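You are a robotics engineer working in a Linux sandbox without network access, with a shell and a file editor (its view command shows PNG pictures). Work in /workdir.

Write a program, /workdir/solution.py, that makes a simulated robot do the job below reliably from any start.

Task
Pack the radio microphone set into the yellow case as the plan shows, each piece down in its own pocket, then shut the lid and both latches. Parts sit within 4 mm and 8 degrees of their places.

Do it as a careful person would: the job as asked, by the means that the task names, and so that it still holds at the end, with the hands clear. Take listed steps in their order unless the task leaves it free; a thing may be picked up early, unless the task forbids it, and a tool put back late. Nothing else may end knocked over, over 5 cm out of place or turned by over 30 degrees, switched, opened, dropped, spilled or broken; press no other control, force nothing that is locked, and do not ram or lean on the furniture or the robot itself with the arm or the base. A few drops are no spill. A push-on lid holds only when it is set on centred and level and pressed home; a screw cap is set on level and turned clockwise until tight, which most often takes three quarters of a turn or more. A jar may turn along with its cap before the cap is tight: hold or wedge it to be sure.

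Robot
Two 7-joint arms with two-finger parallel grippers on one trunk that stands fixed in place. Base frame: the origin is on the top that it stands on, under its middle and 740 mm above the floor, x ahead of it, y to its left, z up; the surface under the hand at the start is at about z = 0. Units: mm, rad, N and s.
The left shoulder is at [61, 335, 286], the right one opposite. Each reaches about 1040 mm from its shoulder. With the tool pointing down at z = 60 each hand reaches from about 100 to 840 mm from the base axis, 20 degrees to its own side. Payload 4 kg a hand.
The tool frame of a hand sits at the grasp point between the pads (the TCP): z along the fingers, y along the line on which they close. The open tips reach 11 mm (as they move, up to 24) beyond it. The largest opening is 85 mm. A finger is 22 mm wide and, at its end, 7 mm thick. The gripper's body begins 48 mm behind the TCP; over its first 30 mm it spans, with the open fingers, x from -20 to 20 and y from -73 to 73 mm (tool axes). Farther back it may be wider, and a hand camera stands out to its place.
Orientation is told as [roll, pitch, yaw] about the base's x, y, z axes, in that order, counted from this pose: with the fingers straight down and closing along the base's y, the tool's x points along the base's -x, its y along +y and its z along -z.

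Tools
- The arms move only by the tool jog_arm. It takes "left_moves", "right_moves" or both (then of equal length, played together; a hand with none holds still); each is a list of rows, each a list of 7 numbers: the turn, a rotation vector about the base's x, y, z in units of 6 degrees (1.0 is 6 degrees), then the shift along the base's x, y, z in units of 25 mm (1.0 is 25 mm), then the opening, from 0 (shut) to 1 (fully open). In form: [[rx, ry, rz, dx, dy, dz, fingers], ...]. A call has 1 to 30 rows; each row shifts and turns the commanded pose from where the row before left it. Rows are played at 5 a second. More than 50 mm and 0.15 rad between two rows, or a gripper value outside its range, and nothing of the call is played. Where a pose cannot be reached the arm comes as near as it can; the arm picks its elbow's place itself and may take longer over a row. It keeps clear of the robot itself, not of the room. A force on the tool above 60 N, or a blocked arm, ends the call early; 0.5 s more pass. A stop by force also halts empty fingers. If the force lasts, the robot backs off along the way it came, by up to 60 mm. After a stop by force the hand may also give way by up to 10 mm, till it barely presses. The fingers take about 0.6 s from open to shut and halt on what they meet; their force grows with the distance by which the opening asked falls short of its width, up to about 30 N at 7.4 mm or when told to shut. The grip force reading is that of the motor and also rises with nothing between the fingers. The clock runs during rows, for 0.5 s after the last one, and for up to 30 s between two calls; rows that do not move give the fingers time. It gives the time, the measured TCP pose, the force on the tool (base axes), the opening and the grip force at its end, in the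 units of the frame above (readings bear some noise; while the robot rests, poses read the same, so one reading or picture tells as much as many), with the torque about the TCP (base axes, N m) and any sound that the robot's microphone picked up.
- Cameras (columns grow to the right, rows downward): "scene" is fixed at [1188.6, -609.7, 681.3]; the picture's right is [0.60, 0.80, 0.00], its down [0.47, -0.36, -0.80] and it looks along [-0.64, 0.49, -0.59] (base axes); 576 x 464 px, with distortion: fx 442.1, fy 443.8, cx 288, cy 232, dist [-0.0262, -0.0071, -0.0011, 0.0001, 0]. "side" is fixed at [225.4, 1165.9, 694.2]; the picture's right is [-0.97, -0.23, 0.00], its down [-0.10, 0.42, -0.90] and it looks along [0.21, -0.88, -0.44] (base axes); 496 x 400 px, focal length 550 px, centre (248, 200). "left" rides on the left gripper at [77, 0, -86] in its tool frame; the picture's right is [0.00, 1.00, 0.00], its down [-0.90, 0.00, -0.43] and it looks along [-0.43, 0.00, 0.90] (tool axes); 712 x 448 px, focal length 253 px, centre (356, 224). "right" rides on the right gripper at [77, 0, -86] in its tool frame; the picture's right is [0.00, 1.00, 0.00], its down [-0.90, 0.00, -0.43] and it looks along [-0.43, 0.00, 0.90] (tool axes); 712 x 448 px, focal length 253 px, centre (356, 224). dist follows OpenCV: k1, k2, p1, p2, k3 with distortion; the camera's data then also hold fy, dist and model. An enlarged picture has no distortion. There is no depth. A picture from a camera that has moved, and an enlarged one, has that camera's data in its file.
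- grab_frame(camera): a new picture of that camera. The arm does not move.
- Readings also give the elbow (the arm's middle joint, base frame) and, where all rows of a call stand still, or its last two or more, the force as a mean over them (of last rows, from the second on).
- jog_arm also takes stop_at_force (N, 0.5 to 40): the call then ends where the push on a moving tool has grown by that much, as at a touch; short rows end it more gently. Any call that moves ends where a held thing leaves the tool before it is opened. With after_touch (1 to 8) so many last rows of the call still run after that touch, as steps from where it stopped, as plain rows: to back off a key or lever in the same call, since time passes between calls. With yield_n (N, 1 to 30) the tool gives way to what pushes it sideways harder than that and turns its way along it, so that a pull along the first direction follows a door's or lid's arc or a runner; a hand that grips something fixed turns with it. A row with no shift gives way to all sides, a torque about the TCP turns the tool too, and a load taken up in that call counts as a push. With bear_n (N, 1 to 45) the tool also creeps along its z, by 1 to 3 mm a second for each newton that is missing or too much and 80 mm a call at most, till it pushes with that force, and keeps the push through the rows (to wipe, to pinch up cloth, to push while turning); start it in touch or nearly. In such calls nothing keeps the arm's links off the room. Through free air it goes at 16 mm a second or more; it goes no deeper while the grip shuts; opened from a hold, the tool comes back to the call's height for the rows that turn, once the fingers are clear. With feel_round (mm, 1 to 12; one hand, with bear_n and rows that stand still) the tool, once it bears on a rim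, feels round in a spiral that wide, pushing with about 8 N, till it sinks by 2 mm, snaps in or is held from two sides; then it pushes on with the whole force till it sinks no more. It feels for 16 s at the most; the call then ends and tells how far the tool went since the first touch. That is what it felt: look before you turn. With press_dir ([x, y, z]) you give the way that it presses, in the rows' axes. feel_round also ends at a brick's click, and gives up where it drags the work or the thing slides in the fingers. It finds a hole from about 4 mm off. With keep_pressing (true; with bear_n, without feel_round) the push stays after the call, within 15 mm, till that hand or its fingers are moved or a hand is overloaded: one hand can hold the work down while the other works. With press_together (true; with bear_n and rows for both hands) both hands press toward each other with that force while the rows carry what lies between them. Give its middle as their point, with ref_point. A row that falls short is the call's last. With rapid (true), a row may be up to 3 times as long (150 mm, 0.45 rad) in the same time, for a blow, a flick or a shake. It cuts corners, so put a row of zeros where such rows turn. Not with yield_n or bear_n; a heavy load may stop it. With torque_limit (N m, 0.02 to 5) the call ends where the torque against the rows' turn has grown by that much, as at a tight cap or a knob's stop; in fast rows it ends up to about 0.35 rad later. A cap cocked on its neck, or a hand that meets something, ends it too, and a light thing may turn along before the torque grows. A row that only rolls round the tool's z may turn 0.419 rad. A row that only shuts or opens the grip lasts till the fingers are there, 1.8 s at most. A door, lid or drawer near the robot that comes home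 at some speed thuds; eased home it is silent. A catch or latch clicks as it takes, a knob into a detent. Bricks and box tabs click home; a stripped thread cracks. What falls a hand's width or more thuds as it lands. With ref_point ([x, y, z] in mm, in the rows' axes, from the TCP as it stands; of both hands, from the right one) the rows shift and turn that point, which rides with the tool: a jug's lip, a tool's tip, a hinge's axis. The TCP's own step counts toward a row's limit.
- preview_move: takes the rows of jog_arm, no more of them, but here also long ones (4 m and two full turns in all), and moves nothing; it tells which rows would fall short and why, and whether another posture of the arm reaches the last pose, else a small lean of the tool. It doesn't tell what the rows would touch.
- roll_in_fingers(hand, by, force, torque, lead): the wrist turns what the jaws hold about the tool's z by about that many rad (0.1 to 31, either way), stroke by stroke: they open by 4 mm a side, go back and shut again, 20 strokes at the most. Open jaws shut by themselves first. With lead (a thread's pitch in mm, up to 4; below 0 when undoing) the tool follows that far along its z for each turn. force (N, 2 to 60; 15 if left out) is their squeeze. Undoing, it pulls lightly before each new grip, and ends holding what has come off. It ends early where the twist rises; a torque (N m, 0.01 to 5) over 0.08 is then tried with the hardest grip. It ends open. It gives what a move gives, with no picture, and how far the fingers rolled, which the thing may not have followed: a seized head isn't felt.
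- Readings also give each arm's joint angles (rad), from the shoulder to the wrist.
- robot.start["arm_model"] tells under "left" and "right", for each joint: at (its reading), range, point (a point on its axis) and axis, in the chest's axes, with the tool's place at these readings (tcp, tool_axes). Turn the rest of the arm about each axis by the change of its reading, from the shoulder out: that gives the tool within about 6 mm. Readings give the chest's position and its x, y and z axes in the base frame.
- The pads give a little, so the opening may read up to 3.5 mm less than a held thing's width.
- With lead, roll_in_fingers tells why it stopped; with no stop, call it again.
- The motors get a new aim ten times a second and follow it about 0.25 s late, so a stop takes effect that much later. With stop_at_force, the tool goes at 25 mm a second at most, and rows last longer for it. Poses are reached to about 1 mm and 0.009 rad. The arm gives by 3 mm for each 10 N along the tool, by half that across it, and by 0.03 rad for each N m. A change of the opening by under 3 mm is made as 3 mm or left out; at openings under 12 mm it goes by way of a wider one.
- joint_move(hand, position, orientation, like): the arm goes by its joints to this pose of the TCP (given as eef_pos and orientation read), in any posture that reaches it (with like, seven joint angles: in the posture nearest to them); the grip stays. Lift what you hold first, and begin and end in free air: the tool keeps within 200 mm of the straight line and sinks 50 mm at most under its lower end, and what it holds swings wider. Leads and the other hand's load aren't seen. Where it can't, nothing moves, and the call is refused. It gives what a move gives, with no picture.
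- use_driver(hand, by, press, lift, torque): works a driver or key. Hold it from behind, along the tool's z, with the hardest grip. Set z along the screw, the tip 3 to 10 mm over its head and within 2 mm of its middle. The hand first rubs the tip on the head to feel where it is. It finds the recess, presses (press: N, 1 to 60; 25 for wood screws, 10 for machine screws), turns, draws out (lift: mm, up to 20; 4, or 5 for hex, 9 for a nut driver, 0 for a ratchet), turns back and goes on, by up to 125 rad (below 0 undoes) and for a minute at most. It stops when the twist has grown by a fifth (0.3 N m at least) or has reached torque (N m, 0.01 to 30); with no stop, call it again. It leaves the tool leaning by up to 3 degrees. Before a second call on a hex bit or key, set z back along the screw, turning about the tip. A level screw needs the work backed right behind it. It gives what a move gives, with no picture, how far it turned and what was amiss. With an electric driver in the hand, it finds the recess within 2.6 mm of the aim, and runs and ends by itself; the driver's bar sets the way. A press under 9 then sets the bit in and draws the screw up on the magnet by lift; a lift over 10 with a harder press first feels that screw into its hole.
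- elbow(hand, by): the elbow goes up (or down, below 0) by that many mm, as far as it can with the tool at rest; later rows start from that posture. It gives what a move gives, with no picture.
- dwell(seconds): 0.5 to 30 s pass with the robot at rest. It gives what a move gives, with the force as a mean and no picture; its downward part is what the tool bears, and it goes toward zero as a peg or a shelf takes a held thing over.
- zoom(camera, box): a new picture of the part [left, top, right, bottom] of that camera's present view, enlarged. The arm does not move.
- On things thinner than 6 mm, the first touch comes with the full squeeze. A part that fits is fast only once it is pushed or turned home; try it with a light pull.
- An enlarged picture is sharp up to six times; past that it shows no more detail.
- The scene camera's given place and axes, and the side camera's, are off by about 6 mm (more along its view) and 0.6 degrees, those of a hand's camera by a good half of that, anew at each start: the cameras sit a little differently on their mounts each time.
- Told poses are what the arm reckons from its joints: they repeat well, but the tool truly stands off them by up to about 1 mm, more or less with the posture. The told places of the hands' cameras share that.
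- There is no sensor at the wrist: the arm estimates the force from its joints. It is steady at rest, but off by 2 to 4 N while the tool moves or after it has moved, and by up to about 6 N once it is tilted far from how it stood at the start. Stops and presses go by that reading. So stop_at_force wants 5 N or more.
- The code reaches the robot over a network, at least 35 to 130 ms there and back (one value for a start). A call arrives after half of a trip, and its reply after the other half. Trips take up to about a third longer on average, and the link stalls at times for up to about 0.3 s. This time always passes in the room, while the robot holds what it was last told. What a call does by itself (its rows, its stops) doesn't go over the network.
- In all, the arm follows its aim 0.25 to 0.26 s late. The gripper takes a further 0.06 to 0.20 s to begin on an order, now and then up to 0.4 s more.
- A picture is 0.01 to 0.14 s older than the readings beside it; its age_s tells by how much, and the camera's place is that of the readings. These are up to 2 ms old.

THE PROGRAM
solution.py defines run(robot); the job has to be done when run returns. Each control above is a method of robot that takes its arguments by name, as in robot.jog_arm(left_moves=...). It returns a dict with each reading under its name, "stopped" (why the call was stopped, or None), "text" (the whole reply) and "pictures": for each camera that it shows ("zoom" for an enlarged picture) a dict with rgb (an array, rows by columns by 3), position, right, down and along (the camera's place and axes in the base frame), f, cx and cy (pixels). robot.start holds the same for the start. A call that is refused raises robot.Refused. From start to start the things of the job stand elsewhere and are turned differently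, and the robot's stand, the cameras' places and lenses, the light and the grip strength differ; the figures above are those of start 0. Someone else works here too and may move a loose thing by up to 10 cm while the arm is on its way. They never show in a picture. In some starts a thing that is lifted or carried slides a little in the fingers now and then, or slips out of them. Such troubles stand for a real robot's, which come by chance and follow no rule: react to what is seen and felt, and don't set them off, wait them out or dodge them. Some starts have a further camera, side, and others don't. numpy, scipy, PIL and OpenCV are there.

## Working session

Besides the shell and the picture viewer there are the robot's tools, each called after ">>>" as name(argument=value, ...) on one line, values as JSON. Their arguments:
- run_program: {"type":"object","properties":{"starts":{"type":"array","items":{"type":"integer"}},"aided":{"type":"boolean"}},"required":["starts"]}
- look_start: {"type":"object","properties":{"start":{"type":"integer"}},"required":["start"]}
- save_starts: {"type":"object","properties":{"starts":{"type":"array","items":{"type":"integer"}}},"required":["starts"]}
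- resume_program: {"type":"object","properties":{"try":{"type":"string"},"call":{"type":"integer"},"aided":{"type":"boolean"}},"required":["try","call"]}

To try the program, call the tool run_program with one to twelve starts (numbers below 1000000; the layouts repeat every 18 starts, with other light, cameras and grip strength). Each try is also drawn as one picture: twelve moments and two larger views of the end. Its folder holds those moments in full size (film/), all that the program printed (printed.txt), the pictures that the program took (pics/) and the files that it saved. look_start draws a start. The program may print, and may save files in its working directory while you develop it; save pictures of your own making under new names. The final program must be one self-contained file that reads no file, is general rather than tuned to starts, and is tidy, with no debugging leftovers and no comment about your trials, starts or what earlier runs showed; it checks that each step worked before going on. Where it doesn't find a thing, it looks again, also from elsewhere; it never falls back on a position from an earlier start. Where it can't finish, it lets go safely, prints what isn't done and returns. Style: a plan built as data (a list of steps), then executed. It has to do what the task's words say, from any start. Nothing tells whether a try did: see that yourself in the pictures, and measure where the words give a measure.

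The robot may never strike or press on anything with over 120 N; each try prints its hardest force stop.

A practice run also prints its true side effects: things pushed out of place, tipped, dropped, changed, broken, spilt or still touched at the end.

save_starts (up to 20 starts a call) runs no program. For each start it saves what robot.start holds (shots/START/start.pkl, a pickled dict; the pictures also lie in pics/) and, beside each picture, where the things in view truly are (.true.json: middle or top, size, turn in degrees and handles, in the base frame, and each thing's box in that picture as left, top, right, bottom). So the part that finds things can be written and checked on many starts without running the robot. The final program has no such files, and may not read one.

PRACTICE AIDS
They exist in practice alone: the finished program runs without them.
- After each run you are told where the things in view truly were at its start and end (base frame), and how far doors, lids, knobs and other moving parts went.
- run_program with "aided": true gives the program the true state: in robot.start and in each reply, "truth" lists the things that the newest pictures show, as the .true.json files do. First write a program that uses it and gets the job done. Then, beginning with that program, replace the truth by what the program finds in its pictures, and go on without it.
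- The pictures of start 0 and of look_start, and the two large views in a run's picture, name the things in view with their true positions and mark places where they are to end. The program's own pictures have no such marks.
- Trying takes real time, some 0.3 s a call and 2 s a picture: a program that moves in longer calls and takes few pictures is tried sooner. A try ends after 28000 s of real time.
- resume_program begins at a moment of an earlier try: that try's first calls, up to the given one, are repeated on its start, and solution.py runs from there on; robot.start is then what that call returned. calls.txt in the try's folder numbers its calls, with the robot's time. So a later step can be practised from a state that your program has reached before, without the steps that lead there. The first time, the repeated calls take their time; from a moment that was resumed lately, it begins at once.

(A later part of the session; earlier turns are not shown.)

View /workdir/out/m.png

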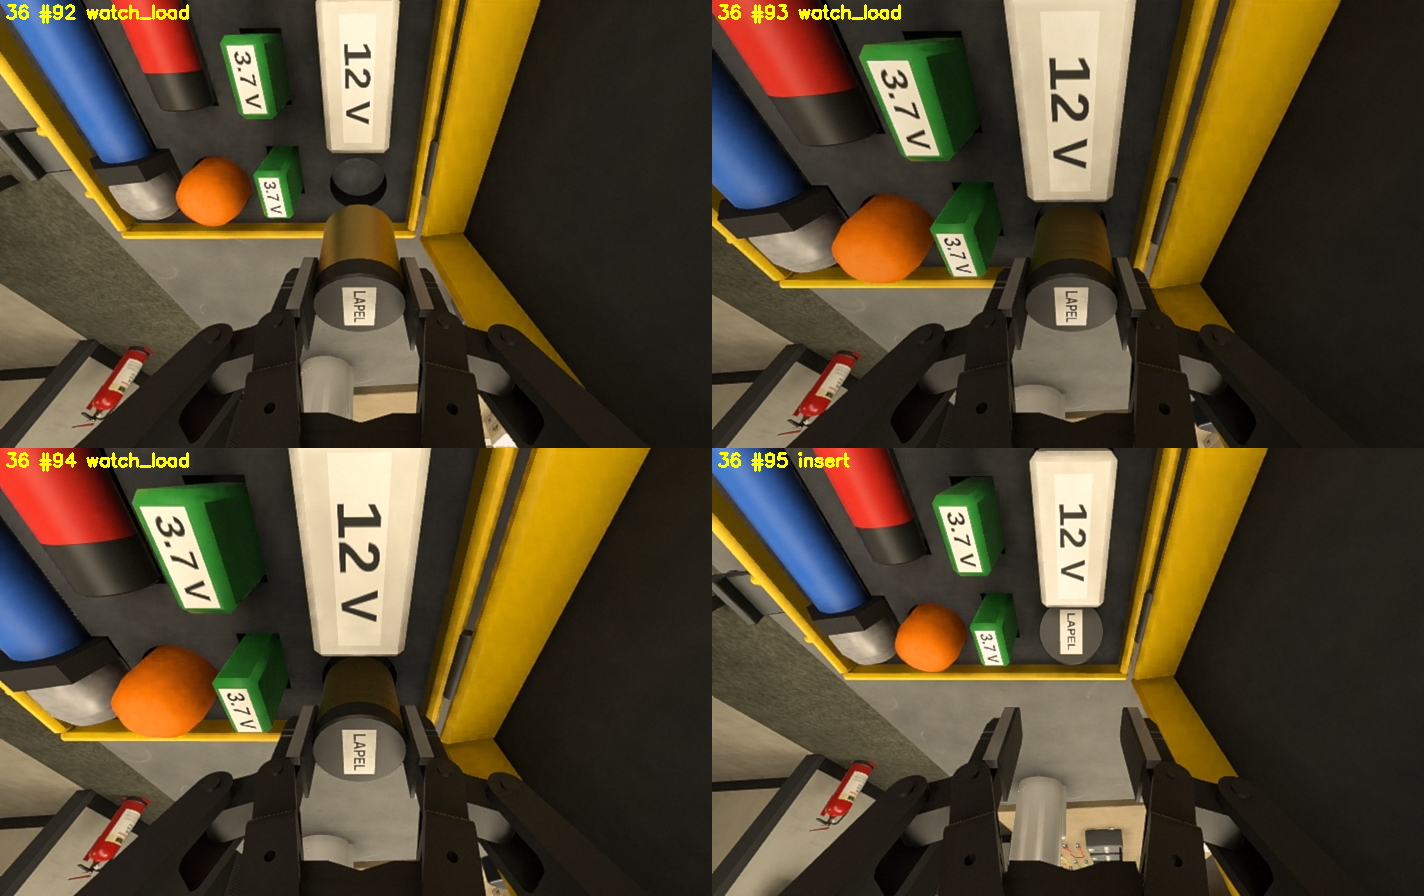

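```bash
cd /workdir && wc -l src/*.py && cat src/i_workplace.py
```

```text
     9 src/0_head.py
   184 src/a_geometry.py
   159 src/b_things.py
   206 src/c_arm.py
   181 src/d_grasps.py
   246 src/e_pictures.py
   176 src/f_outlines.py
   190 src/g_finding.py
   174 src/h_hand.py
   349 src/i_workplace.py
   209 src/j_packing.py
   168 src/k_closing.py
   117 src/l_job.py
    41 src/z_plan.py
  2409 total
# ---------------------------------------------------------------- getting about and looking round

SAFE_HEIGHT = 400.0     # above the open lid and the plan
HIGH_UP = (SAFE_HEIGHT - 15, SAFE_HEIGHT + 30)
AHEAD = Frame((400, 0, 0))  # the middle of what the hands reach
SEARCH_RADIUS = 720.0   # how far from the case pieces are looked for
FALL_REACH = 250.0      # how far from where it was last seen a piece may lie fallen


class Workplace:
    """The two hands and what they have seen. One hand works while the other is parked."""

    def __init__(self, robot):
        self.robot = robot
        self.hands = [Hand(robot, side) for side in ("left", "right")]
        self.scene = Scene()
        self.wanted = {pocket: pocket.kinds[0] for pocket in POCKETS}
        self.spots = []     # places on the table where pieces have stood
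        self.lost = []      # where pieces were last seen that are now missing
        self.unrest = 0     # the setbacks since a piece last went in; they vary the choice of grasp and place
        self.dice = np.random.default_rng(1)

    def other(self, hand):
        return self.hands[hand is self.hands[0]]

    def solids(self, hand, without=None):
        other = self.other(hand)
        return self.scene.solids(without) + other.arm.solids(other.joints, other.opening)

    def blockers(self, hand, without=None):
        """What can hide something from a hand's camera."""
        return Solids(self.solids(hand, without) + hand.arm.solids(hand.joints, hand.opening)[:3])

    def travel(self, hand, goal):
        """Takes a hand, with what it holds, to a pose by a clear route."""
        load = hand.load
        spheres = load_spheres(load, hand.held, hand.opening) if load else hand_spheres(max(hand.opening, hand.grip))
        route = Space(hand.arm, self.solids(hand, load)).route(hand.joints, hand.aim, goal, spheres, bool(load), approved=hand.can)
        if route is None:
            raise Setback(f"the {hand.side} hand has no clear way")
        hand.go(*route.poses, stride=34.0 if load else ROW_SHIFT)

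    def swing_out(self, hand):
        """Raises a hand above everything, and brings its arm by the joints to where it parks."""
        reach = hand.aim[:2] - hand.arm.shoulder[:2]
        high = np.r_[hand.arm.shoulder[:2] + reach * min(1, 440 / np.linalg.norm(reach)), SAFE_HEIGHT + 50, hand.aim[3:]]
        for goal in (np.r_[hand.aim[:2], max(hand.aim[2], SAFE_HEIGHT - 20), hand.aim[3:]], high):
            hand.play(eased(hand.aim, goal, ROW_SHIFT))
            hand.aim = hand.pose
        if hand.pose[2] < SAFE_HEIGHT - 30 or not hand.jump(shifted(hand.park, 60 * UP)):
            raise Setback(f"the {hand.side} arm cannot take up its working posture")
        hand.go(np.r_[hand.park[:5], hand.aim[5]])

    def raise_hands(self):
        for hand in self.hands:
            if not hand.idle:
                self.swing_out(hand)

    def park(self, hand):
        """Takes a hand out of the way, and its arm back into the posture with the elbow on top."""
        if not hand.idle and not attempt("park a hand", self.travel, hand, hand.park):
            hand.feel(shifted(hand.aim, np.clip(hand.aim[2] - 300, -100, 0) * hand.tool.axes[:, 2]))
            hand.aim = hand.pose
            if not attempt("park a hand", self.travel, hand, hand.park):
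                self.swing_out(hand)
        if np.abs(hand.joints - hand.arm.posture(hand.park)).max() > 0.4:
            hand.jump(hand.park)

    def withdraw(self):
        for hand in self.hands:
            self.park(hand)

    def cleared(self, hand, poses):
        """Parks the other hand; whether this one can then go through some poses."""
        self.park(self.other(hand))
        return hand.can(poses)

    def visit(self, points, worth, heights, near, hands=None, facing=UP, suits=lambda pose: True):
        """Takes a hand to where it best sees these points; gives the hand and how well it sees each."""
        options = []
        for hand in hands or self.hands:
            solids = self.scene.solids() + self.other(hand).parked
            space, blockers = Space(hand.arm, solids), Solids([*solids, hand.arm.base])
            count = 700
            aims = points[self.dice.choice(len(points), count, p=worth / worth.sum())]
            height = self.dice.uniform(*heights, count)
            poses = np.c_[aims[:, :2] + facing[:2] * height[:, None] + self.dice.normal(0, 0.4, (count, 2)) * height[:, None], height,
                          np.zeros(count), self.dice.uniform(-0.45, 0.5, count), self.dice.uniform(-np.pi, np.pi, count)]
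            links, stretch = space.arm_gaps(poses)
            poses = poses[(links > 25) & (stretch > 260) & (stretch < 700) & np.array([suits(pose) for pose in poses])][:130]
            for pose in poses[space.gaps(poses, hand_spheres(FULL_OPENING)) > 35] if len(poses) else []:
                shares = hand.shares(pose, points, facing, near, blockers)
                gain = shares @ worth / (1 + np.linalg.norm(pose[:3] - hand.aim[:3]) / 3000)
                options.append((gain, hand, pose, shares, space))
        for gain, hand, pose, shares, space in sorted(options, key=lambda option: -option[0])[:15]:
            route = gain > 0 and space.route(hand.joints, hand.aim, pose, hand_spheres(FULL_OPENING), detours=25 * bool(self.scene.board))
            if route and self.cleared(hand, route.poses):
                hand.grip = FULL_OPENING
                hand.go(*route.poses)
                return hand, shares
        raise Setback("no hand gets a view of the place")

    def empty_pockets(self):
        return [pocket for pocket in POCKETS if all(piece.pocket is not pocket for piece in self.scene.pieces)]

    def packed(self):
        return [piece for piece in self.scene.pieces if piece.pocket]

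    def loose(self):
        return [piece for piece in self.scene.pieces if not piece.pocket]

    def missing(self):
        """The kinds of piece that are neither packed nor seen on the table."""
        kinds = list(THE_SET)
        for piece in self.scene.pieces:
            kinds.remove(piece.kind)
        return kinds

    def lose(self, piece):
        """Forgets where a piece is, so that it is looked for anew."""
        self.scene.pieces.remove(piece)
        self.lost.append(piece.frame.origin)

    def see_case(self, hand, picture, reach):
        """Fits the open case to a picture; False if it does not show within that reach of where it was."""
        case = self.scene.case
        frame, found = refine(picture, open_case_edges(self.empty_pockets()), case.frame, (reach / 2, reach / 2, 0.7, 0.003, 0.003, reach / 300),
                              self.blockers(hand), reaches=np.geomspace(reach, 1, 4))
        if found.support < 0.5 - 4 / max(found.count, 1):
            return False
        case.frame = Frame.flat(*frame.origin[:2], frame.yaw)
        return True

    def hunt_case(self, hand, picture, reach, swing):
        """Finds the open case in a picture though it has been shifted and turned; False if it does not show."""
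        case = self.scene.case
        before = case.frame
        case.frame = locate([picture], case_marks(), before, reach, swing)[1]
        frames = [case.frame @ Frame.flat(0, 0, yaw) for yaw in np.radians(np.arange(-4, 4.1, 1))]
        case.frame = search([picture], open_case_edges(self.empty_pockets()), frames, 15, 3, self.blockers(hand))[0][1]
        if self.see_case(hand, picture, 6):
            return True
        case.frame = before
        return False

    def overviews(self):
        """The first picture of every camera, and new ones of the fixed cameras."""
        shots = self.robot.start["pictures"]
        fixed = [name for name in shots if name not in ("left", "right")]
        return [*(hand.first_picture for hand in self.hands), *(Picture(shots[name]) for name in fixed),
                *(Picture(self.robot.grab_frame(camera=name)["pictures"][name]) for name in fixed)]

    def find_case(self):
        """Goes over the places where the overviews seem to show the case, till it is seen from above."""
        guesses = [locate([picture], case_marks(), AHEAD, 800) for picture in self.overviews()]
        for _, frame in sorted(guesses, key=lambda guess: -guess[0]):
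            self.scene.case = Case(frame)
            points = frame([(pocket.x, pocket.y, FOAM_TOP) for pocket in POCKETS])
            hand, _ = self.visit(points, np.ones(len(points)), HIGH_UP, 450)
            if self.hunt_case(hand, hand.look(), 250, np.pi):
                return
        raise Setback("the case is not in sight")

    def find_plan(self):
        """Finds the plan's board in the overviews, or else by looking round from high up."""
        pictures, ring, unseen = self.overviews(), circle(*self.scene.case.frame.origin[:2], 130, 450), np.ones(40)
        for _ in range(8):
            found = max((match_plan(picture, AHEAD, 900) for picture in pictures), key=lambda option: option.score)
            if found.score > FAINT:
                self.scene.board = found.frame
                return
            hand, shares = self.visit(ring, unseen, HIGH_UP, 600)
            pictures, unseen = [hand.look()], unseen * (1 - 0.7 * shares)
        raise Setback("the plan is not in sight")

    def calibrate_cameras(self):
        """Finds how each hand's camera truly sits, from views of the empty case."""
        case = self.scene.case
        points = case.frame([(pocket.x, pocket.y, FOAM_TOP) for pocket in POCKETS])
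        pictures = {}
        for hand in sorted(self.hands, key=lambda hand: np.linalg.norm(hand.aim[:3] - case.frame.origin)):
            yaws = []
            for heights in ((250, 330), (150, 200), (150, 200)):
                self.visit(points, np.ones(len(points)), heights, 260, [hand],
                           suits=lambda pose: all(abs(wrap(pose[5] - yaw)) > 1.2 for yaw in yaws))
                yaws.append(hand.aim[5])
                pictures.setdefault(hand, []).append(hand.look(points.mean(0), 170))
        frame, mounts, found = calibrate(case.frame, list(pictures.values()))
        if found.support < 0.45:
            self.find_case()
            raise Setback("the views of the case do not agree")
        case.frame = frame
        for hand, mount in zip(pictures, mounts):
            hand.mount = mount

    def read_plan(self):
        """Reads from the plan which of two like pieces goes where."""
        pairs = [pocket for pocket in POCKETS if len(pocket.kinds) > 1]
        sheet = sheet_frame(self.scene.board)
        points = self.scene.board(np.concatenate([patch(pocket) for pocket in POCKETS]))
        hand, _ = self.visit(points + 6 * sheet.axes[:, 2], np.ones(len(points)), (250, SAFE_HEIGHT), 500, facing=sheet.axes[:, 2])
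        picture = hand.look(points.mean(0), 250)
        score, board, _ = match_plan(picture, self.scene.board, 200)
        if score < FAINT:
            self.find_plan()
            raise Setback("the plan is not where it seemed to be")
        self.scene.board = board
        for pocket in pairs:
            pixels = picture.project(board(patch(pocket)))
            self.wanted[pocket] = max(pocket.kinds, key=lambda kind: sample(picture.channel(kind.tint), pixels).mean())
        if len({self.wanted[pocket] for pocket in pairs}) < len(pairs):
            raise Setback("the plan cannot be read")

    def notice(self, hand, picture):
        """Takes a closer look at whatever in a picture could be a missing piece that stands on the table."""
        for tint in ("red", "blue", "green", "orange", "gold", "pale"):
            for point in hints(picture, tint):
                kinds = {kind for kind in self.missing() if kind.tint == tint or kind is TIN and tint == "pale"}
                blockers = self.blockers(hand)
                if np.linalg.norm(point - self.scene.case.frame.origin) > SEARCH_RADIUS:
                    continue
                if blockers.clearance(point[None, None], 0)[0] < 6 or blockers.hide(picture.camera.origin, point[None])[0]:
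                    continue
                guesses = [(match(picture, kind, point, 30 if kind.size[0] > 100 else 20, blockers), kind)
                           for kind in kinds if kind.text or not self.lost]
                for guess, kind in sorted(guesses, key=lambda pair: -pair[0].score):
                    if guess.score > LIKELY + 0.1 * (tint == "pale") and guess.shown > 0.75 and self.identify(hand, kind, guess.frame):
                        break

    def identify(self, hand, kind, guess):
        """Keeps a piece if an enlarged picture shows it where it is guessed to be; its print tells which way round it is."""
        picture = hand.look(guess.origin, max(kind.size) / 2 + 25)
        found = match(picture, kind, guess.origin, 12, self.blockers(hand))
        ahead, back = read_label(picture, kind, found.frame) if kind.text else (1, 0)
        if found.score < SURE or found.shown < 0.75 or max(ahead, back) < LEGIBLE:
            return False
        self.scene.pieces.append(Piece(kind, found.frame @ Frame.flat(0, 0, np.pi * (back > ahead))))
        self.spots += [found.frame.origin * (1, 1, 0)] * (not self.lost)
        return True

    def notice_fallen(self, picture, inspected):
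        """Inspects the patches in a picture that could be a lost piece."""
        eye, known = picture.camera.origin, Solids(self.scene.solids())

        def resting(point):
            """Where a piece that shows in the direction of a point would lie on what is behind it."""
            ray = point + np.outer(np.arange(-130, 130, 4), unit(point - eye))
            return ray[max(np.argmax(known.hide(eye, ray)) - 7, 0)]

        for kind in set(self.missing()):
            alike = [solid for piece in self.scene.pieces if kind.tint in ("pale", piece.kind.tint) for solid in piece.solids()]
            if kind is TIN:
                alike += [solid for solid in self.scene.case.solids() if solid.name != "foam"]
            reach = FALL_REACH if kind.form == "box" else SEARCH_RADIUS
            points = [resting(point) for point in hints(picture, kind.tint, alike + board_solids(self.scene.board))
                      if any(np.linalg.norm((point - last)[:2]) < reach for last in self.lost)]
            for point in points[:3]:
                if kind in self.missing() and all(other is not kind or np.linalg.norm(point - place) > 20 for other, place in inspected):
                    inspected.append((kind, point))
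                    self.inspect(kind, point)

    def look_round(self, point, radius):
        """Enlarged pictures of a ball from up to three sides."""
        pictures = []
        for bearing in self.scene.case.frame.yaw + np.radians([-90, 0, 180, 90]):
            facing = turn(yaw=bearing) @ unit(np.array([0.7, 0, 1]))
            try:
                hand, _ = self.visit(point[None] + 15 * UP, np.ones(1), (190, 260), 260, facing=facing,
                                     suits=lambda pose: unit(self.hands[0].eye(pose).origin - point) @ facing > 0.92)
            except Setback:
                continue
            pictures.append(hand.look(point, radius))
            if len(pictures) == 3:
                break
        return pictures

    def inspect(self, kind, point):
        """Keeps a piece that lies near a point in whatever way."""
        pictures = self.look_round(point, max(kind.size) / 2 + 45)
        if len(pictures) < 2:
            return
        found = match_fallen(pictures, kind, point, self.scene.solids())
        if found.score < SURE:
            return
        piece = Piece(kind, oriented(pictures, kind, found.frame))
        if not piece.turns:
            piece.frame = standing(kind, piece.frame.origin, piece.frame.yaw)
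        self.scene.pieces.append(piece)

    def count_in(self, piece):
        """Counts a loose piece as packed if it lies in its pocket."""
        local, axis = self.scene.case.frame.inverse() @ piece.frame, 0 if piece.kind.form == "mic" else 2
        for pocket in self.empty_pockets():
            off = seat(pocket).inverse() @ local
            if self.wanted[pocket] is piece.kind and np.linalg.norm(off.origin) < 3.5 and off.axes[axis, axis] > 0.995:
                piece.pocket, piece.seat = pocket, Frame(seat(pocket).origin, local.axes)

    def sweep(self, around, reach, heights, views):
        """Looks over a part of the table, from where it shows most that is not yet seen, till no piece is missing."""
        steps = np.linspace(-reach, reach, 31)
        cells = np.array([(around[0] + x, around[1] + y, 40) for x in steps for y in steps if np.hypot(x, y) < reach])
        cells[self.scene.case.holds(cells) & bool(self.lost), 2] = CARRY_BOTTOM
        unseen, inspected = np.exp(-2 * (np.linalg.norm((cells - around)[:, :2], axis=1) / reach) ** 2), []
        for _ in range(views):
            if not self.missing():
                return
            gaps = Solids(self.scene.solids()[1:]).clearance(cells[:, None], 0, far=500)
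            hand, shares = self.visit(cells, unseen * (gaps > 15) * np.exp(-(gaps / 200) ** 2) + 1e-9, heights, heights[1] + 30)
            picture = hand.look()
            self.notice(hand, picture)
            if self.lost:
                self.notice_fallen(picture, inspected)
            unseen = unseen * (1 - 0.9 * shares)

    def survey(self):
        """Looks for the missing pieces: first where they were last seen, then all over the table."""
        for last in self.lost[::-1]:
            self.sweep(last, FALL_REACH, (200, 300), 3)
        self.sweep(self.scene.case.frame.origin, SEARCH_RADIUS, (230, SAFE_HEIGHT), 8)
        if self.missing():
            raise Setback("not found: " + ", ".join(kind.name for kind in self.missing()))
        self.lost = []
        for piece in self.loose():
            self.count_in(piece)

    def track(self, hand, picture, piece):
        """Follows a loose piece in a picture; gives how far it has moved, or None if it does not show near where it was."""
        blockers = self.blockers(hand, piece)
        start = search([picture], piece_edges(piece.kind), [piece.frame], 9, 3, blockers)[0][1]
        found = settle([picture], piece.kind, start, blockers)
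        moved = np.linalg.norm(found.frame.origin - piece.frame.origin)
        if found.score < (FAINT if moved < 3 else SURE):
            return None
        piece.frame = found.frame
        return moved

    def review(self, hand, wanted):
        """Looks anew at the wanted piece under a hand, and at the loose ones around it."""
        picture, changed = hand.look(), []
        for piece in self.loose():
            shown = judge(picture, piece_edges(piece.kind), piece.frame, self.blockers(hand, piece)).shown
            if piece is wanted or shown > 0.55 and np.linalg.norm(piece.frame.origin - picture.camera.origin) < 330:
                moved = self.track(hand, picture, piece)
                if moved is None and (piece is wanted or shown > 0.8):
                    self.lose(piece)
                if piece not in self.scene.pieces or moved and moved > 8:
                    changed.append(piece.kind.name)
        if changed:
            raise Setback("not where it was: " + ", ".join(changed))
```

```bash
cd /workdir && cat src/j_packing.py
```

```text
# ---------------------------------------------------------------- moving the pieces

FOAM_SQUEEZE = 11.0     # how far a windshield is squashed to hold it
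EMPTY, SLACK = 8.0, 0.8 # fingers that stand closer than this, or squeeze less, hold nothing
HOME, SUNK = 3.5, 11.0  # a piece that stops closer than this over its seat is down, or at least past the pocket's rim
EASY_REACH = 660.0      # from a shoulder, on the level


class Mover(Workplace):
    """Takes pieces up, and sets them down in a pocket or on the table."""

    def choose(self, pieces, targets, awkward=False, suits=lambda target: True):
        """The cheapest transfer of one of the pieces that an arm can go through, with the poses that lead to it, or None."""
        options = []
        for piece, hand in itertools.product(pieces, self.hands):
            solids = self.scene.solids(piece) + self.other(hand).parked
            options += [(cost + hand.idle, transfer, solids) for cost, transfer in transfers(hand, solids, piece, targets, awkward)]
        extra = Counter({transfer.grasp.frame: self.dice.uniform(0, 2 * self.unrest) for _, transfer, _ in options})
        for _ in range(min(len(options), 40)):
            _, transfer, solids = options.pop(np.argmin([cost + extra[t.grasp.frame] + extra[t.target.frame] for cost, t, _ in options]))
            if not suits(transfer.target):
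                extra[transfer.target.frame] += 100
                continue
            ways = rehearse(transfer, solids)
            if ways and self.cleared(transfer.hand, ways[0] + ways[1]):
                return transfer, ways[0]
            extra[transfer.grasp.frame] += 2
            extra[transfer.target.frame] += 0.5
        return None

    def places(self, piece):
        """Targets on the handiest free spots of the table, at which the piece is no farther from upright than now."""
        skin, case, room = piece.skin(), self.scene.case.frame, Solids(self.scene.solids(piece)[1:])
        as_it_is = Frame((0, 0, (skin[:, 3] - skin[:, :3] @ piece.frame.axes[2]).max()), piece.frame.axes)
        ways = [(Frame.flat(0, 0, case.yaw + yaw) @ frame, turns) for yaw in np.radians(range(0, 360, 45))
                for frame, turns in (*rests(piece.kind), (as_it_is, piece.turns)) if turns <= piece.turns]
        outlines = np.array([frame(skin[:, :3]) for frame, _ in ways])
        spots = np.array([(a + b) / 2 for a, b in itertools.combinations_with_replacement(self.spots, 2) if np.linalg.norm(a - b) < 300])
        reaches = np.array([np.linalg.norm((spots - hand.arm.shoulder)[:, :2], axis=1) for hand in self.hands])
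        merits = room.clearance(spots[:, None] + 30 * UP, 0, far=200) - 200 * (case.local(spots)[:, 1] > 100) - 200 * (reaches.min(0) < 200)
        fitting = {}
        for reach in reaches:
            chosen = []
            for index in np.argsort(1000 * (reach > EASY_REACH) - merits):
                if len(chosen) < 3 and all(np.linalg.norm(spots[index] - other) > 50 for other in chosen):
                    fitting[index] = room.clearance(outlines + spots[index], skin[:, 3]) > 10
                    chosen += [spots[index]] * int(fitting[index].any())
        return [Target(frame.shifted(spots[index]), 2.0, 20 * turns - merits[index] / 40)
                for index, fits in fitting.items() for frame, turns in itertools.compress(ways, fits)]

    def take(self, transfer, way_in):
        """Goes over the piece, grips it and lifts it."""
        hand, piece, grasp = transfer[:3]
        hand.grip = transfer.opening
        hand.go(*way_in)
        self.review(hand, piece)
        pose = hand.near(taking(piece, grasp))
        hover = shifted(pose, HOVER * transfer.rise)
        hand.go(shifted(pose, 45 * transfer.rise))
        if hand.feel(pose) > 4:
            hand.back_off(hover)
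            raise Setback(f"the fingers touched something at the {piece.kind.name}")
        soft = piece.kind is WINDSHIELD
        hand.fingers(grasp.width - FOAM_SQUEEZE if soft else 0)
        if not (hand.squeeze > SLACK if soft else -4 < hand.opening - grasp.width < 2.5):
            hand.fingers(transfer.opening)
            hand.back_off(hover)
            self.lose(piece)
            raise Setback(f"the fingers missed the {piece.kind.name}")
        hand.load, hand.grasp, hand.held = piece, grasp, grasp.frame.inverse()
        hand.go(hover, stride=20)

    def watch_load(self, hand):
        """Sees how the piece lies in the fingers, and that it is still there; gives the picture."""
        picture, piece = hand.look(), hand.load
        found = see_held(picture, piece.kind, hand.grasp.frame.inverse())
        if found.score > LIKELY:
            hand.held = found.frame
        piece.frame = hand.tool @ hand.held
        if hand.opening < EMPTY or hand.squeeze < SLACK and found.score < SURE:
            hand.load = None
            self.lose(piece)
            raise Setback(f"the {piece.kind.name} has slipped out of the fingers")
        return picture

    def follow_case(self, hand, picture, reach=4.0):
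        """Sees where the open case stands; False if the hand had to rise to find it."""
        if self.see_case(hand, picture, reach):
            return True
        self.travel(hand, np.r_[hand.aim[:2], max(hand.aim[2], 260), hand.aim[3:]])
        picture = hand.look()
        if not (self.see_case(hand, picture, 6) or self.hunt_case(hand, picture, 130, 0.8)):
            raise Setback("the case is not where it was")
        return False

    def placing(self, hand, target):
        """The pose at which a hand sets its load on a target, as it now lies in the fingers."""
        piece = hand.load
        for _, _, pose in placings(Space(hand.arm, self.solids(hand, piece)), piece.kind, hand.held.inverse(), hand.grasp.width, [target], -1):
            return hand.near(pose)
        raise Setback(f"the {piece.kind.name} has slid too far in the fingers")

    def let_go(self, hand):
        """Opens the fingers a little and draws them up clear of the piece."""
        hand.load = None
        hand.fingers(hand.grasp.width + LET_GO)
        hand.back_off(shifted(hand.aim, HOVER * UP))

    def insert(self, hand, target, pocket):
        """Carries the piece over its pocket, lines it up by sight and lowers it till it sits."""
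        case, piece = self.scene.case, hand.load
        place = case.frame.inverse() @ target.frame
        clear = (FOAM_TOP + 6 - place.origin[2] + piece.kind.size[2] / 2) * UP

        def put():
            return self.placing(hand, target._replace(frame=case.frame @ place))

        for _ in range(4):
            self.travel(hand, over(put(), piece.kind, target))
            if not self.follow_case(hand, self.watch_load(hand)):
                continue
            self.travel(hand, over(put(), piece.kind, target))
            if hand.feel(shifted(put(), clear)) > HOME:
                hand.back_off(over(put(), piece.kind, target))
                continue
            if not self.follow_case(hand, self.watch_load(hand), 2.5):
                continue
            hand.go(shifted(put(), clear), stride=10)
            home = put()
            if hand.feel(shifted(home, -0.7 * UP)) > HOME + 0.7:
                self.watch_load(hand)
                hand.bear(10.0, feel_round=4.5)
            if hand.pose[2] - home[2] < SUNK:
                break
            hand.back_off(shifted(home, clear))
        else:
            raise Setback(f"the {piece.kind.name} does not go into the {pocket.name}")
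        certain = (hand.tool @ hand.grasp.frame.inverse()).origin[2] - place.origin[2] < HOME
        piece.pocket, piece.seat = pocket, place
        self.let_go(hand)
        picture = hand.look()
        if self.follow_case(hand, picture) and not self.sits(hand, picture, piece) or not (certain or self.pat(hand, piece)):
            self.lose(piece)
            raise Setback(f"the {piece.kind.name} does not sit in the {pocket.name}")
        self.unrest = 0

    def sits(self, hand, picture, piece):
        """Whether the picture shows a piece down in its pocket."""
        place = self.scene.case.frame @ piece.seat
        found = settle([picture], piece.kind, place, self.blockers(hand, piece), (1.5, 1.5, 3, 0.03, 0.03, 0.03))
        return found.score > SURE and np.linalg.norm(found.frame.origin - place.origin) < 4

    def pat(self, hand, piece):
        """Whether the shut fingers feel the top of the packed piece under them as low as it should be."""
        above, top = hand.aim, piece.seat.origin[2] + (MIC_RADIUS if piece.kind.form == "mic" else piece.kind.size[2] / 2)
        low = shifted(above, UP * (top - hand.tool(oblong(0, 0, tip_reach(0), 22, 14))[:, 2].min()))
        hand.fingers(0)
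        short = hand.feel(low)
        hand.back_off(above)
        return short < HOME + 1

    def set_down(self, hand, target):
        """Sets the piece that a hand holds on the table; how it stands there is then seen anew."""
        piece = hand.load
        self.travel(hand, over(self.placing(hand, target), piece.kind, target))
        self.watch_load(hand)
        put = self.placing(hand, target)
        hand.go(over(put, piece.kind, target), stride=25)
        if hand.feel(shifted(put, -3 * UP)) > 22:
            hand.back_off(over(put, piece.kind, target))
            self.watch_load(hand)
            self.spots = [spot for spot in self.spots if np.linalg.norm(spot[:2] - target.frame.origin[:2]) > 30] or self.spots
            raise Setback(f"something is in the way of the {piece.kind.name}")
        piece.frame = target.frame
        self.let_go(hand)
        self.lose(piece)

    def put_away(self, hand):
        """Sets the piece that a hand holds on the best free spot that it can get to."""
        piece = hand.load
        self.watch_load(hand)
        space = Space(hand.arm, self.solids(hand, piece))
        options = placings(space, piece.kind, hand.held.inverse(), hand.grasp.width, self.places(piece))
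        options.sort(key=lambda option: option[0] + 5 * abs(option[2][4]) + self.dice.uniform(0, 2 * self.unrest)
                     + np.linalg.norm(option[2][:3] - hand.aim[:3]) / 100)
        spheres = load_spheres(piece, hand.held, hand.grasp.width)
        for _, target, put in options[:25]:
            route = space.route(hand.joints, hand.aim, over(put, piece.kind, target), spheres, loaded=True)
            if route and hand.can([*route.poses, np.r_[put[:3], route.poses[-1][3:]]]):
                return self.set_down(hand, target)
        raise Setback(f"there is no place for the {piece.kind.name}")

    def free_hands(self):
        """Has the hands set down what they hold."""
        for hand in self.hands:
            for _ in range(3):
                if hand.load:
                    attempt(f"free the {hand.side} hand", self.put_away, hand)
            if hand.load:
                raise Setback(f"the {hand.load.kind.name} cannot be set down")

    def recover(self):
        """Frees the hands after a setback, and takes them up and out of the way."""
        self.unrest += 1
        self.free_hands()
        for hand in self.hands:
            if hand.aim[2] < 200:
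                attempt("raise a hand", self.travel, hand, np.r_[hand.aim[:2], 200, hand.aim[3:]])
        self.withdraw()
```

```bash
cd /workdir && cat src/l_job.py src/z_plan.py src/0_head.py; cat dev/watches.py; cat dev/build.py
```

```text
# ---------------------------------------------------------------- the job

class Job(Closer):
    """Decides how each pocket gets its piece."""

    def pack_directly(self, pieces, pocket, either_way=False):
        """Moves one of the pieces straight into the pocket; False if no hand can."""
        chosen = self.choose(pieces, seats(self.scene.case.frame, pocket, either_way))
        if chosen:
            self.take(*chosen)
            self.insert(chosen[0].hand, chosen[0].target, pocket)
        return bool(chosen)

    def restage(self, piece, awkward=False, lid=LID_OPEN, either_way=False):
        """Moves a piece to a free spot from which it can go on, with the lid at an angle meanwhile; False if no hand can."""
        case, solids = self.scene.case, self.scene.solids(piece)
        homes = [target for pocket in self.empty_pockets() if self.wanted[pocket] is piece.kind
                 for target in seats(case.frame, pocket, either_way)]

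        def leads_on(target):
            moved = Piece(piece.kind, target.frame)
            onward = [place for place in self.places(moved) if Piece(piece.kind, place.frame).turns < moved.turns] if moved.turns else homes
            return any(transfers(hand, solids + self.other(hand).parked, moved, onward) for hand in self.hands)

        def best():
            places = self.places(piece)
            return self.choose([piece], places, awkward, leads_on) or piece.turns > 2 and self.choose([piece], places)

        if lid != LID_OPEN:
            self.withdraw()
            case.lid = lid
            helps = best()
            case.lid = LID_OPEN
            if not helps:
                return False
            self.swing_lid(lid)
            self.withdraw()
        chosen = best()
        if chosen:
            self.take(*chosen)
            self.set_down(chosen[0].hand, chosen[0].target)
        elif lid != LID_OPEN:
            self.swing_lid(LID_OPEN)
        return bool(chosen)

    def make_room(self, piece):
        """Moves away a piece that keeps the fingers from a fallen one; False if there is none that a hand can take."""
        skin = piece.frame(piece.skin()[:, :3])[None]
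        gaps = {other: Solids(other.solids()).clearance(skin, 3.0)[0] for other in self.scene.pieces if other is not piece}
        for other in sorted((other for other in gaps if gaps[other] < 35), key=lambda other: gaps[other] + 40 * (other.kind.form == "mic")):
            pocket, other.pocket = other.pocket, None
            if self.restage(other):
                return True
            other.pocket = pocket
        return False

    def get_ready(self):
        """Sees to it that the hands are free, the arms in a good posture, the lid wide open and all pieces known."""
        self.free_hands()
        for hand in self.hands:
            if abs(hand.joints[2]) > 0.9:
                self.park(hand)
        if self.scene.case.lid != LID_OPEN:
            self.swing_lid(LID_OPEN)
        self.survey()

    def pack(self, pocket, patient):
        """Fills a pocket; unless patient, it leaves it for later where the piece cannot go straight in."""
        case = self.scene.case
        for _ in range(10):
            self.get_ready()
            if pocket not in self.empty_pockets():
                return
            strays = [piece for piece in self.loose() if case.holds(piece.frame(piece.skin()[:, :3])).any()]
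            if strays:
                if any(map(self.restage, strays)) or any(map(self.make_room, strays)):
                    continue
                raise Setback(f"no hand has room to take the fallen {strays[0].kind.name} out of the case")
            pieces = [piece for piece in self.loose() if piece.kind is self.wanted[pocket]]
            worst = max(pieces, key=lambda piece: piece.turns)
            if worst.turns and (self.restage(worst) or patient and self.make_room(worst)):
                continue
            upright = [piece for piece in pieces if not piece.turns]
            if self.pack_directly(upright, pocket) or not patient:
                return
            if not (not worst.turns and self.restage(worst)
                    or self.pack_directly(upright, pocket, either_way=True)
                    or any(self.restage(worst, awkward, lid, either_way=True) for awkward in (False, True) for lid in LID_RESTS)):
                break
        raise Setback(f"no hand has room to move the {self.wanted[pocket].name}")

    def check_pockets(self):
        """Sees each piece in its pocket once more, and packs anew any that is out of place."""
        for pocket in self.empty_pockets():
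            self.pack(pocket, True)
        if self.empty_pockets():
            raise Setback("a pocket is empty")
        unseen = self.packed()
        for _ in range(3):
            points = np.array([self.scene.case.frame(piece.seat((0, 0, piece.kind.size[2] / 2 + 3))) for piece in unseen])
            hand, _ = self.visit(points, np.ones(len(points)), (200, 300), 300)
            picture = hand.look(points.mean(0), 170)
            if self.follow_case(hand, picture):
                unseen = [piece for piece in unseen if not self.sits(hand, picture, piece)]
            if not unseen:
                return
        for piece in unseen:
            self.lose(piece)
        raise Setback("out of place: " + ", ".join(piece.kind.name for piece in unseen))

    def give_up(self):
        """Lets go safely of whatever the hands hold, and takes them clear."""
        for hand in self.hands:
            if hand.load:
                hand.feel(np.r_[hand.aim[:2], 20, hand.aim[3:]])
                attempt("let go", self.let_go, hand)
        attempt("take the hands clear", self.withdraw)
# ---------------------------------------------------------------- the plan

Step = namedtuple("Step", "name action arguments tries needed", defaults=((), 4, True))


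def make_plan(job):
    latches = (("left", -100.0), ("right", 100.0))
    return [
        Step("raise the hands", job.raise_hands),
        Step("find the case", job.find_case),
        Step("find the plan", job.find_plan),
        Step("calibrate the hand cameras", job.calibrate_cameras),
        Step("read the plan", job.read_plan),
        Step("find the pieces", job.survey),
        *(Step(f"fill the {pocket.name} if that is easy", job.pack, (pocket, False), needed=False) for pocket in POCKETS),
        *(Step(f"fill the {pocket.name}", job.pack, (pocket, True), 6) for pocket in POCKETS),
        Step("check the pockets", job.check_pockets, tries=6),
        Step("shut the lid", job.shut_lid),
        *(Step(f"{verb} the {name} latch", job.shut_latch, (x,), 5) for verb in ("shut", "check") for name, x in latches),
        Step("take the hands clear", job.withdraw),
    ]


def carry_out(job, step):
    """Tries a step till it goes through, recovering after each setback; False if it never does."""
    for _ in range(step.tries):
        if attempt(step.name, step.action, *step.arguments):
            return True
        attempt("recover", job.recover)
    return False


def run(robot):
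    job = Job(robot)
    plan = make_plan(job)
    for index, step in enumerate(plan):
        if not carry_out(job, step) and step.needed:
            job.give_up()
            print("Not done:", ", ".join(later.name for later in plan[index:]))
            return
    print("The set is packed, and the lid and both latches are shut.")
"""Packs the radio microphone set into the yellow case, then shuts the lid and both latches."""

import itertools
from collections import Counter, namedtuple

import cv2
import numpy as np
from PIL import Image, ImageDraw, ImageFont
from scipy.spatial.transform import Rotation
_watch(Workplace,'raise_hands',lambda r,s:[h.joints.round(1).tolist() for h in s.hands])
_watch(Workplace,'find_case',lambda r,s:_case(s.scene.case.frame))
_watch(Workplace,'calibrate_cameras',lambda r,s:_case(s.scene.case.frame)+str([(h.mount.origin.round(1).tolist(),np.degrees(Rotation.from_matrix(h.mount.axes).as_rotvec()).round(2).tolist()) for h in s.hands]))
_watch(_G,'calibrate',lambda r,*a:f'support {r[2].support:.2f} {r[2].count}')
_watch(Workplace,'read_plan',lambda r,s:f'{s.scene.board.origin.round()} {np.degrees(s.scene.board.yaw):.1f} '+str([(t['centre'],t['yaw']) for t in _D.truth if 'plan' in t['name']])+str(all(k is p.kinds[0] for p,k in s.wanted.items())))
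_watch(Workplace,'visit',lambda r,s,*a,**k:f'{r[0].side} {r[0].aim[:3].round()} {np.degrees(r[0].aim[4:]).round()} share {r[1].mean():.2f}')
for _n in('survey','notice','identify','look_round','notice_fallen','review'): _watch(Workplace,_n,quiet=True)
_watch(_G,'match',lambda r,p,k,*a,**kw:f'  #{getattr(p,"index","")} {k.name} {r.score:.2f} {r.frame.origin.round() if r.frame else None} {_vs(k,r.frame)}' if _D.stack[-1]!='notice' else None)
_watch(_G,'match_fallen',lambda r,p,k,near,*a:f'  FALLEN #{[q.index for q in p]} {k.name} near {near.round()} {r.score:.2f} shown {r.shown:.2f} {r.frame and r.frame.origin.round()} up {r.frame and r.frame.axes[2].round(2)} {_vs(k,r.frame)}')
_watch(Workplace,'inspect',lambda r,s,k,p:(lambda q:f'  FALLEN -> {q.kind.name} turns {q.turns} pocket {q.pocket and q.pocket.name} lean {np.degrees(np.arccos(min(1,q.frame.axes[2,2]))):.0f} {_vs(q.kind,q.frame)}')(s.scene.pieces[-1]))
def _inv(r,p,k,h):
    d=r.frame@h.inverse()
    return f'  #{p.index} {k.name} {r.score:.2f} shown {r.shown:.2f} moved {(r.frame.origin-h.origin).round(1)} {np.degrees(Rotation.from_matrix(d.axes).as_rotvec()).round(1)} {_vs(k,p.tool@r.frame)} sq {max(h.squeeze if h.load else 0 for h in _D.job.hands)}'
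_watch(_G,'see_held',_inv)
_watch(Mover,'choose',lambda r,*a,**k:r and f'{r[0].piece.kind.name} {r[0].hand.side} {r[1][-1][:3].round()} {np.degrees(r[1][-1][3:]).round()} w{r[0].grasp.width} twist {r[0].grasp.twist:.1f} tcost {r[0].target.cost:.0f} legs {len(r[1])}' or 'NONE')
for _n in('take','insert','put_away','watch_load'): _watch(Mover,_n,quiet=True)
def _keep(r,*a,**k): _D.last=r
_watch(_G,'refine',_keep); _watch(_G,'settle',_keep)
_watch(Workplace,'see_case',lambda r,s,h,p,*a:f'  #{p.index} {r} {_D.last[1].support:.2f}/{_D.last[1].count} '+_case(s.scene.case.frame))
_watch(Workplace,'hunt_case')
_watch(Workplace,'swing_out')
_watch(Mover,'sits',lambda r,s,h,p,pc:f'  #{p.index} {r} {pc.kind.name} {_D.last.score:.2f} shown {_D.last.shown:.2f} {(s.scene.case.frame@pc.seat).local(_D.last.frame.origin).round(1)} seat-'+_vs(pc.kind,s.scene.case.frame@pc.seat))
_watch(Workplace,'track',lambda r,s,h,p,q:f'  #{p.index} {q.kind.name} {"GONE" if r is None else round(r,1)} {_D.last.score:.2f} shown {_D.last.shown:.2f} {_vs(q.kind,q.frame)}' if r is None or r>4 or np.linalg.norm(q.frame.origin[:2]-h.aim[:2])<45 else None)
_watch(Hand,'feel',lambda r,h,p,*a,**k:f'  short {r:.1f} {(h.pose-p)[:3].round(1)} F {h.force}')
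_watch(Hand,'bear',lambda r,h,*a,**k:f'  BEAR {h.pose[:3].round(1)} F {h.force} {_D.text.split("first touch")[-1][:24] if "feel_round" in k else ""}')
_watch(Hand,'can',lambda r,h,p:None if r else f'  CANNOT {h.side} {_D.text[:250]}')
_watch(Hand,'fingers',lambda r,h,o:f'  {o:.0f} -> {h.opening} {_D.reply.get(h.side+"_gripper_force")}' if o<h.opening-1.5 or o<42 else None)
for _n in('swing_lid','raise_latch','press_latch','recover'): _watch(Closer,_n)
_watch(Job,'check_pockets'); _watch(Job,'make_room',lambda r,*a:r)
_watch(Job,'restage',lambda r,s,p,*a,**k:f'stage {r} {p.kind.name}')
_watch(Mover,'set_down',lambda r,s,h,t:f'stage at {t.frame.origin.round()} up {t.frame.axes[2].round(1)}')
_watch(Job,'pack',quiet=True); _watch(Mover,'pat',lambda r,s,h,p:f'PAT {r} {p.kind.name}')
_watch(Closer,'see_shut_case',lambda r,s,*a:f'{_D.last[1].support:.2f} '+_case(s.scene.case.frame))
_watch(_G,'read_label',lambda r,*a:f'  {np.round(r,2)}' if _D.stack[-1]=='identify' else None)
import glob,sys
src='\n\n'.join(open(f).read().rstrip('\n')+'\n' for f in sorted(glob.glob('/workdir/src/*.py')))
src=src.replace("import Rotation\n\n\n#","import Rotation\n\n#")
for extra in sys.argv[1:]: src+='\n\n'+open('/workdir/dev/'+extra+'.py').read()
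compile(src,'solution.py','exec'); open('/workdir/solution.py','w').write(src); print(len(src.splitlines()),'lines')
```

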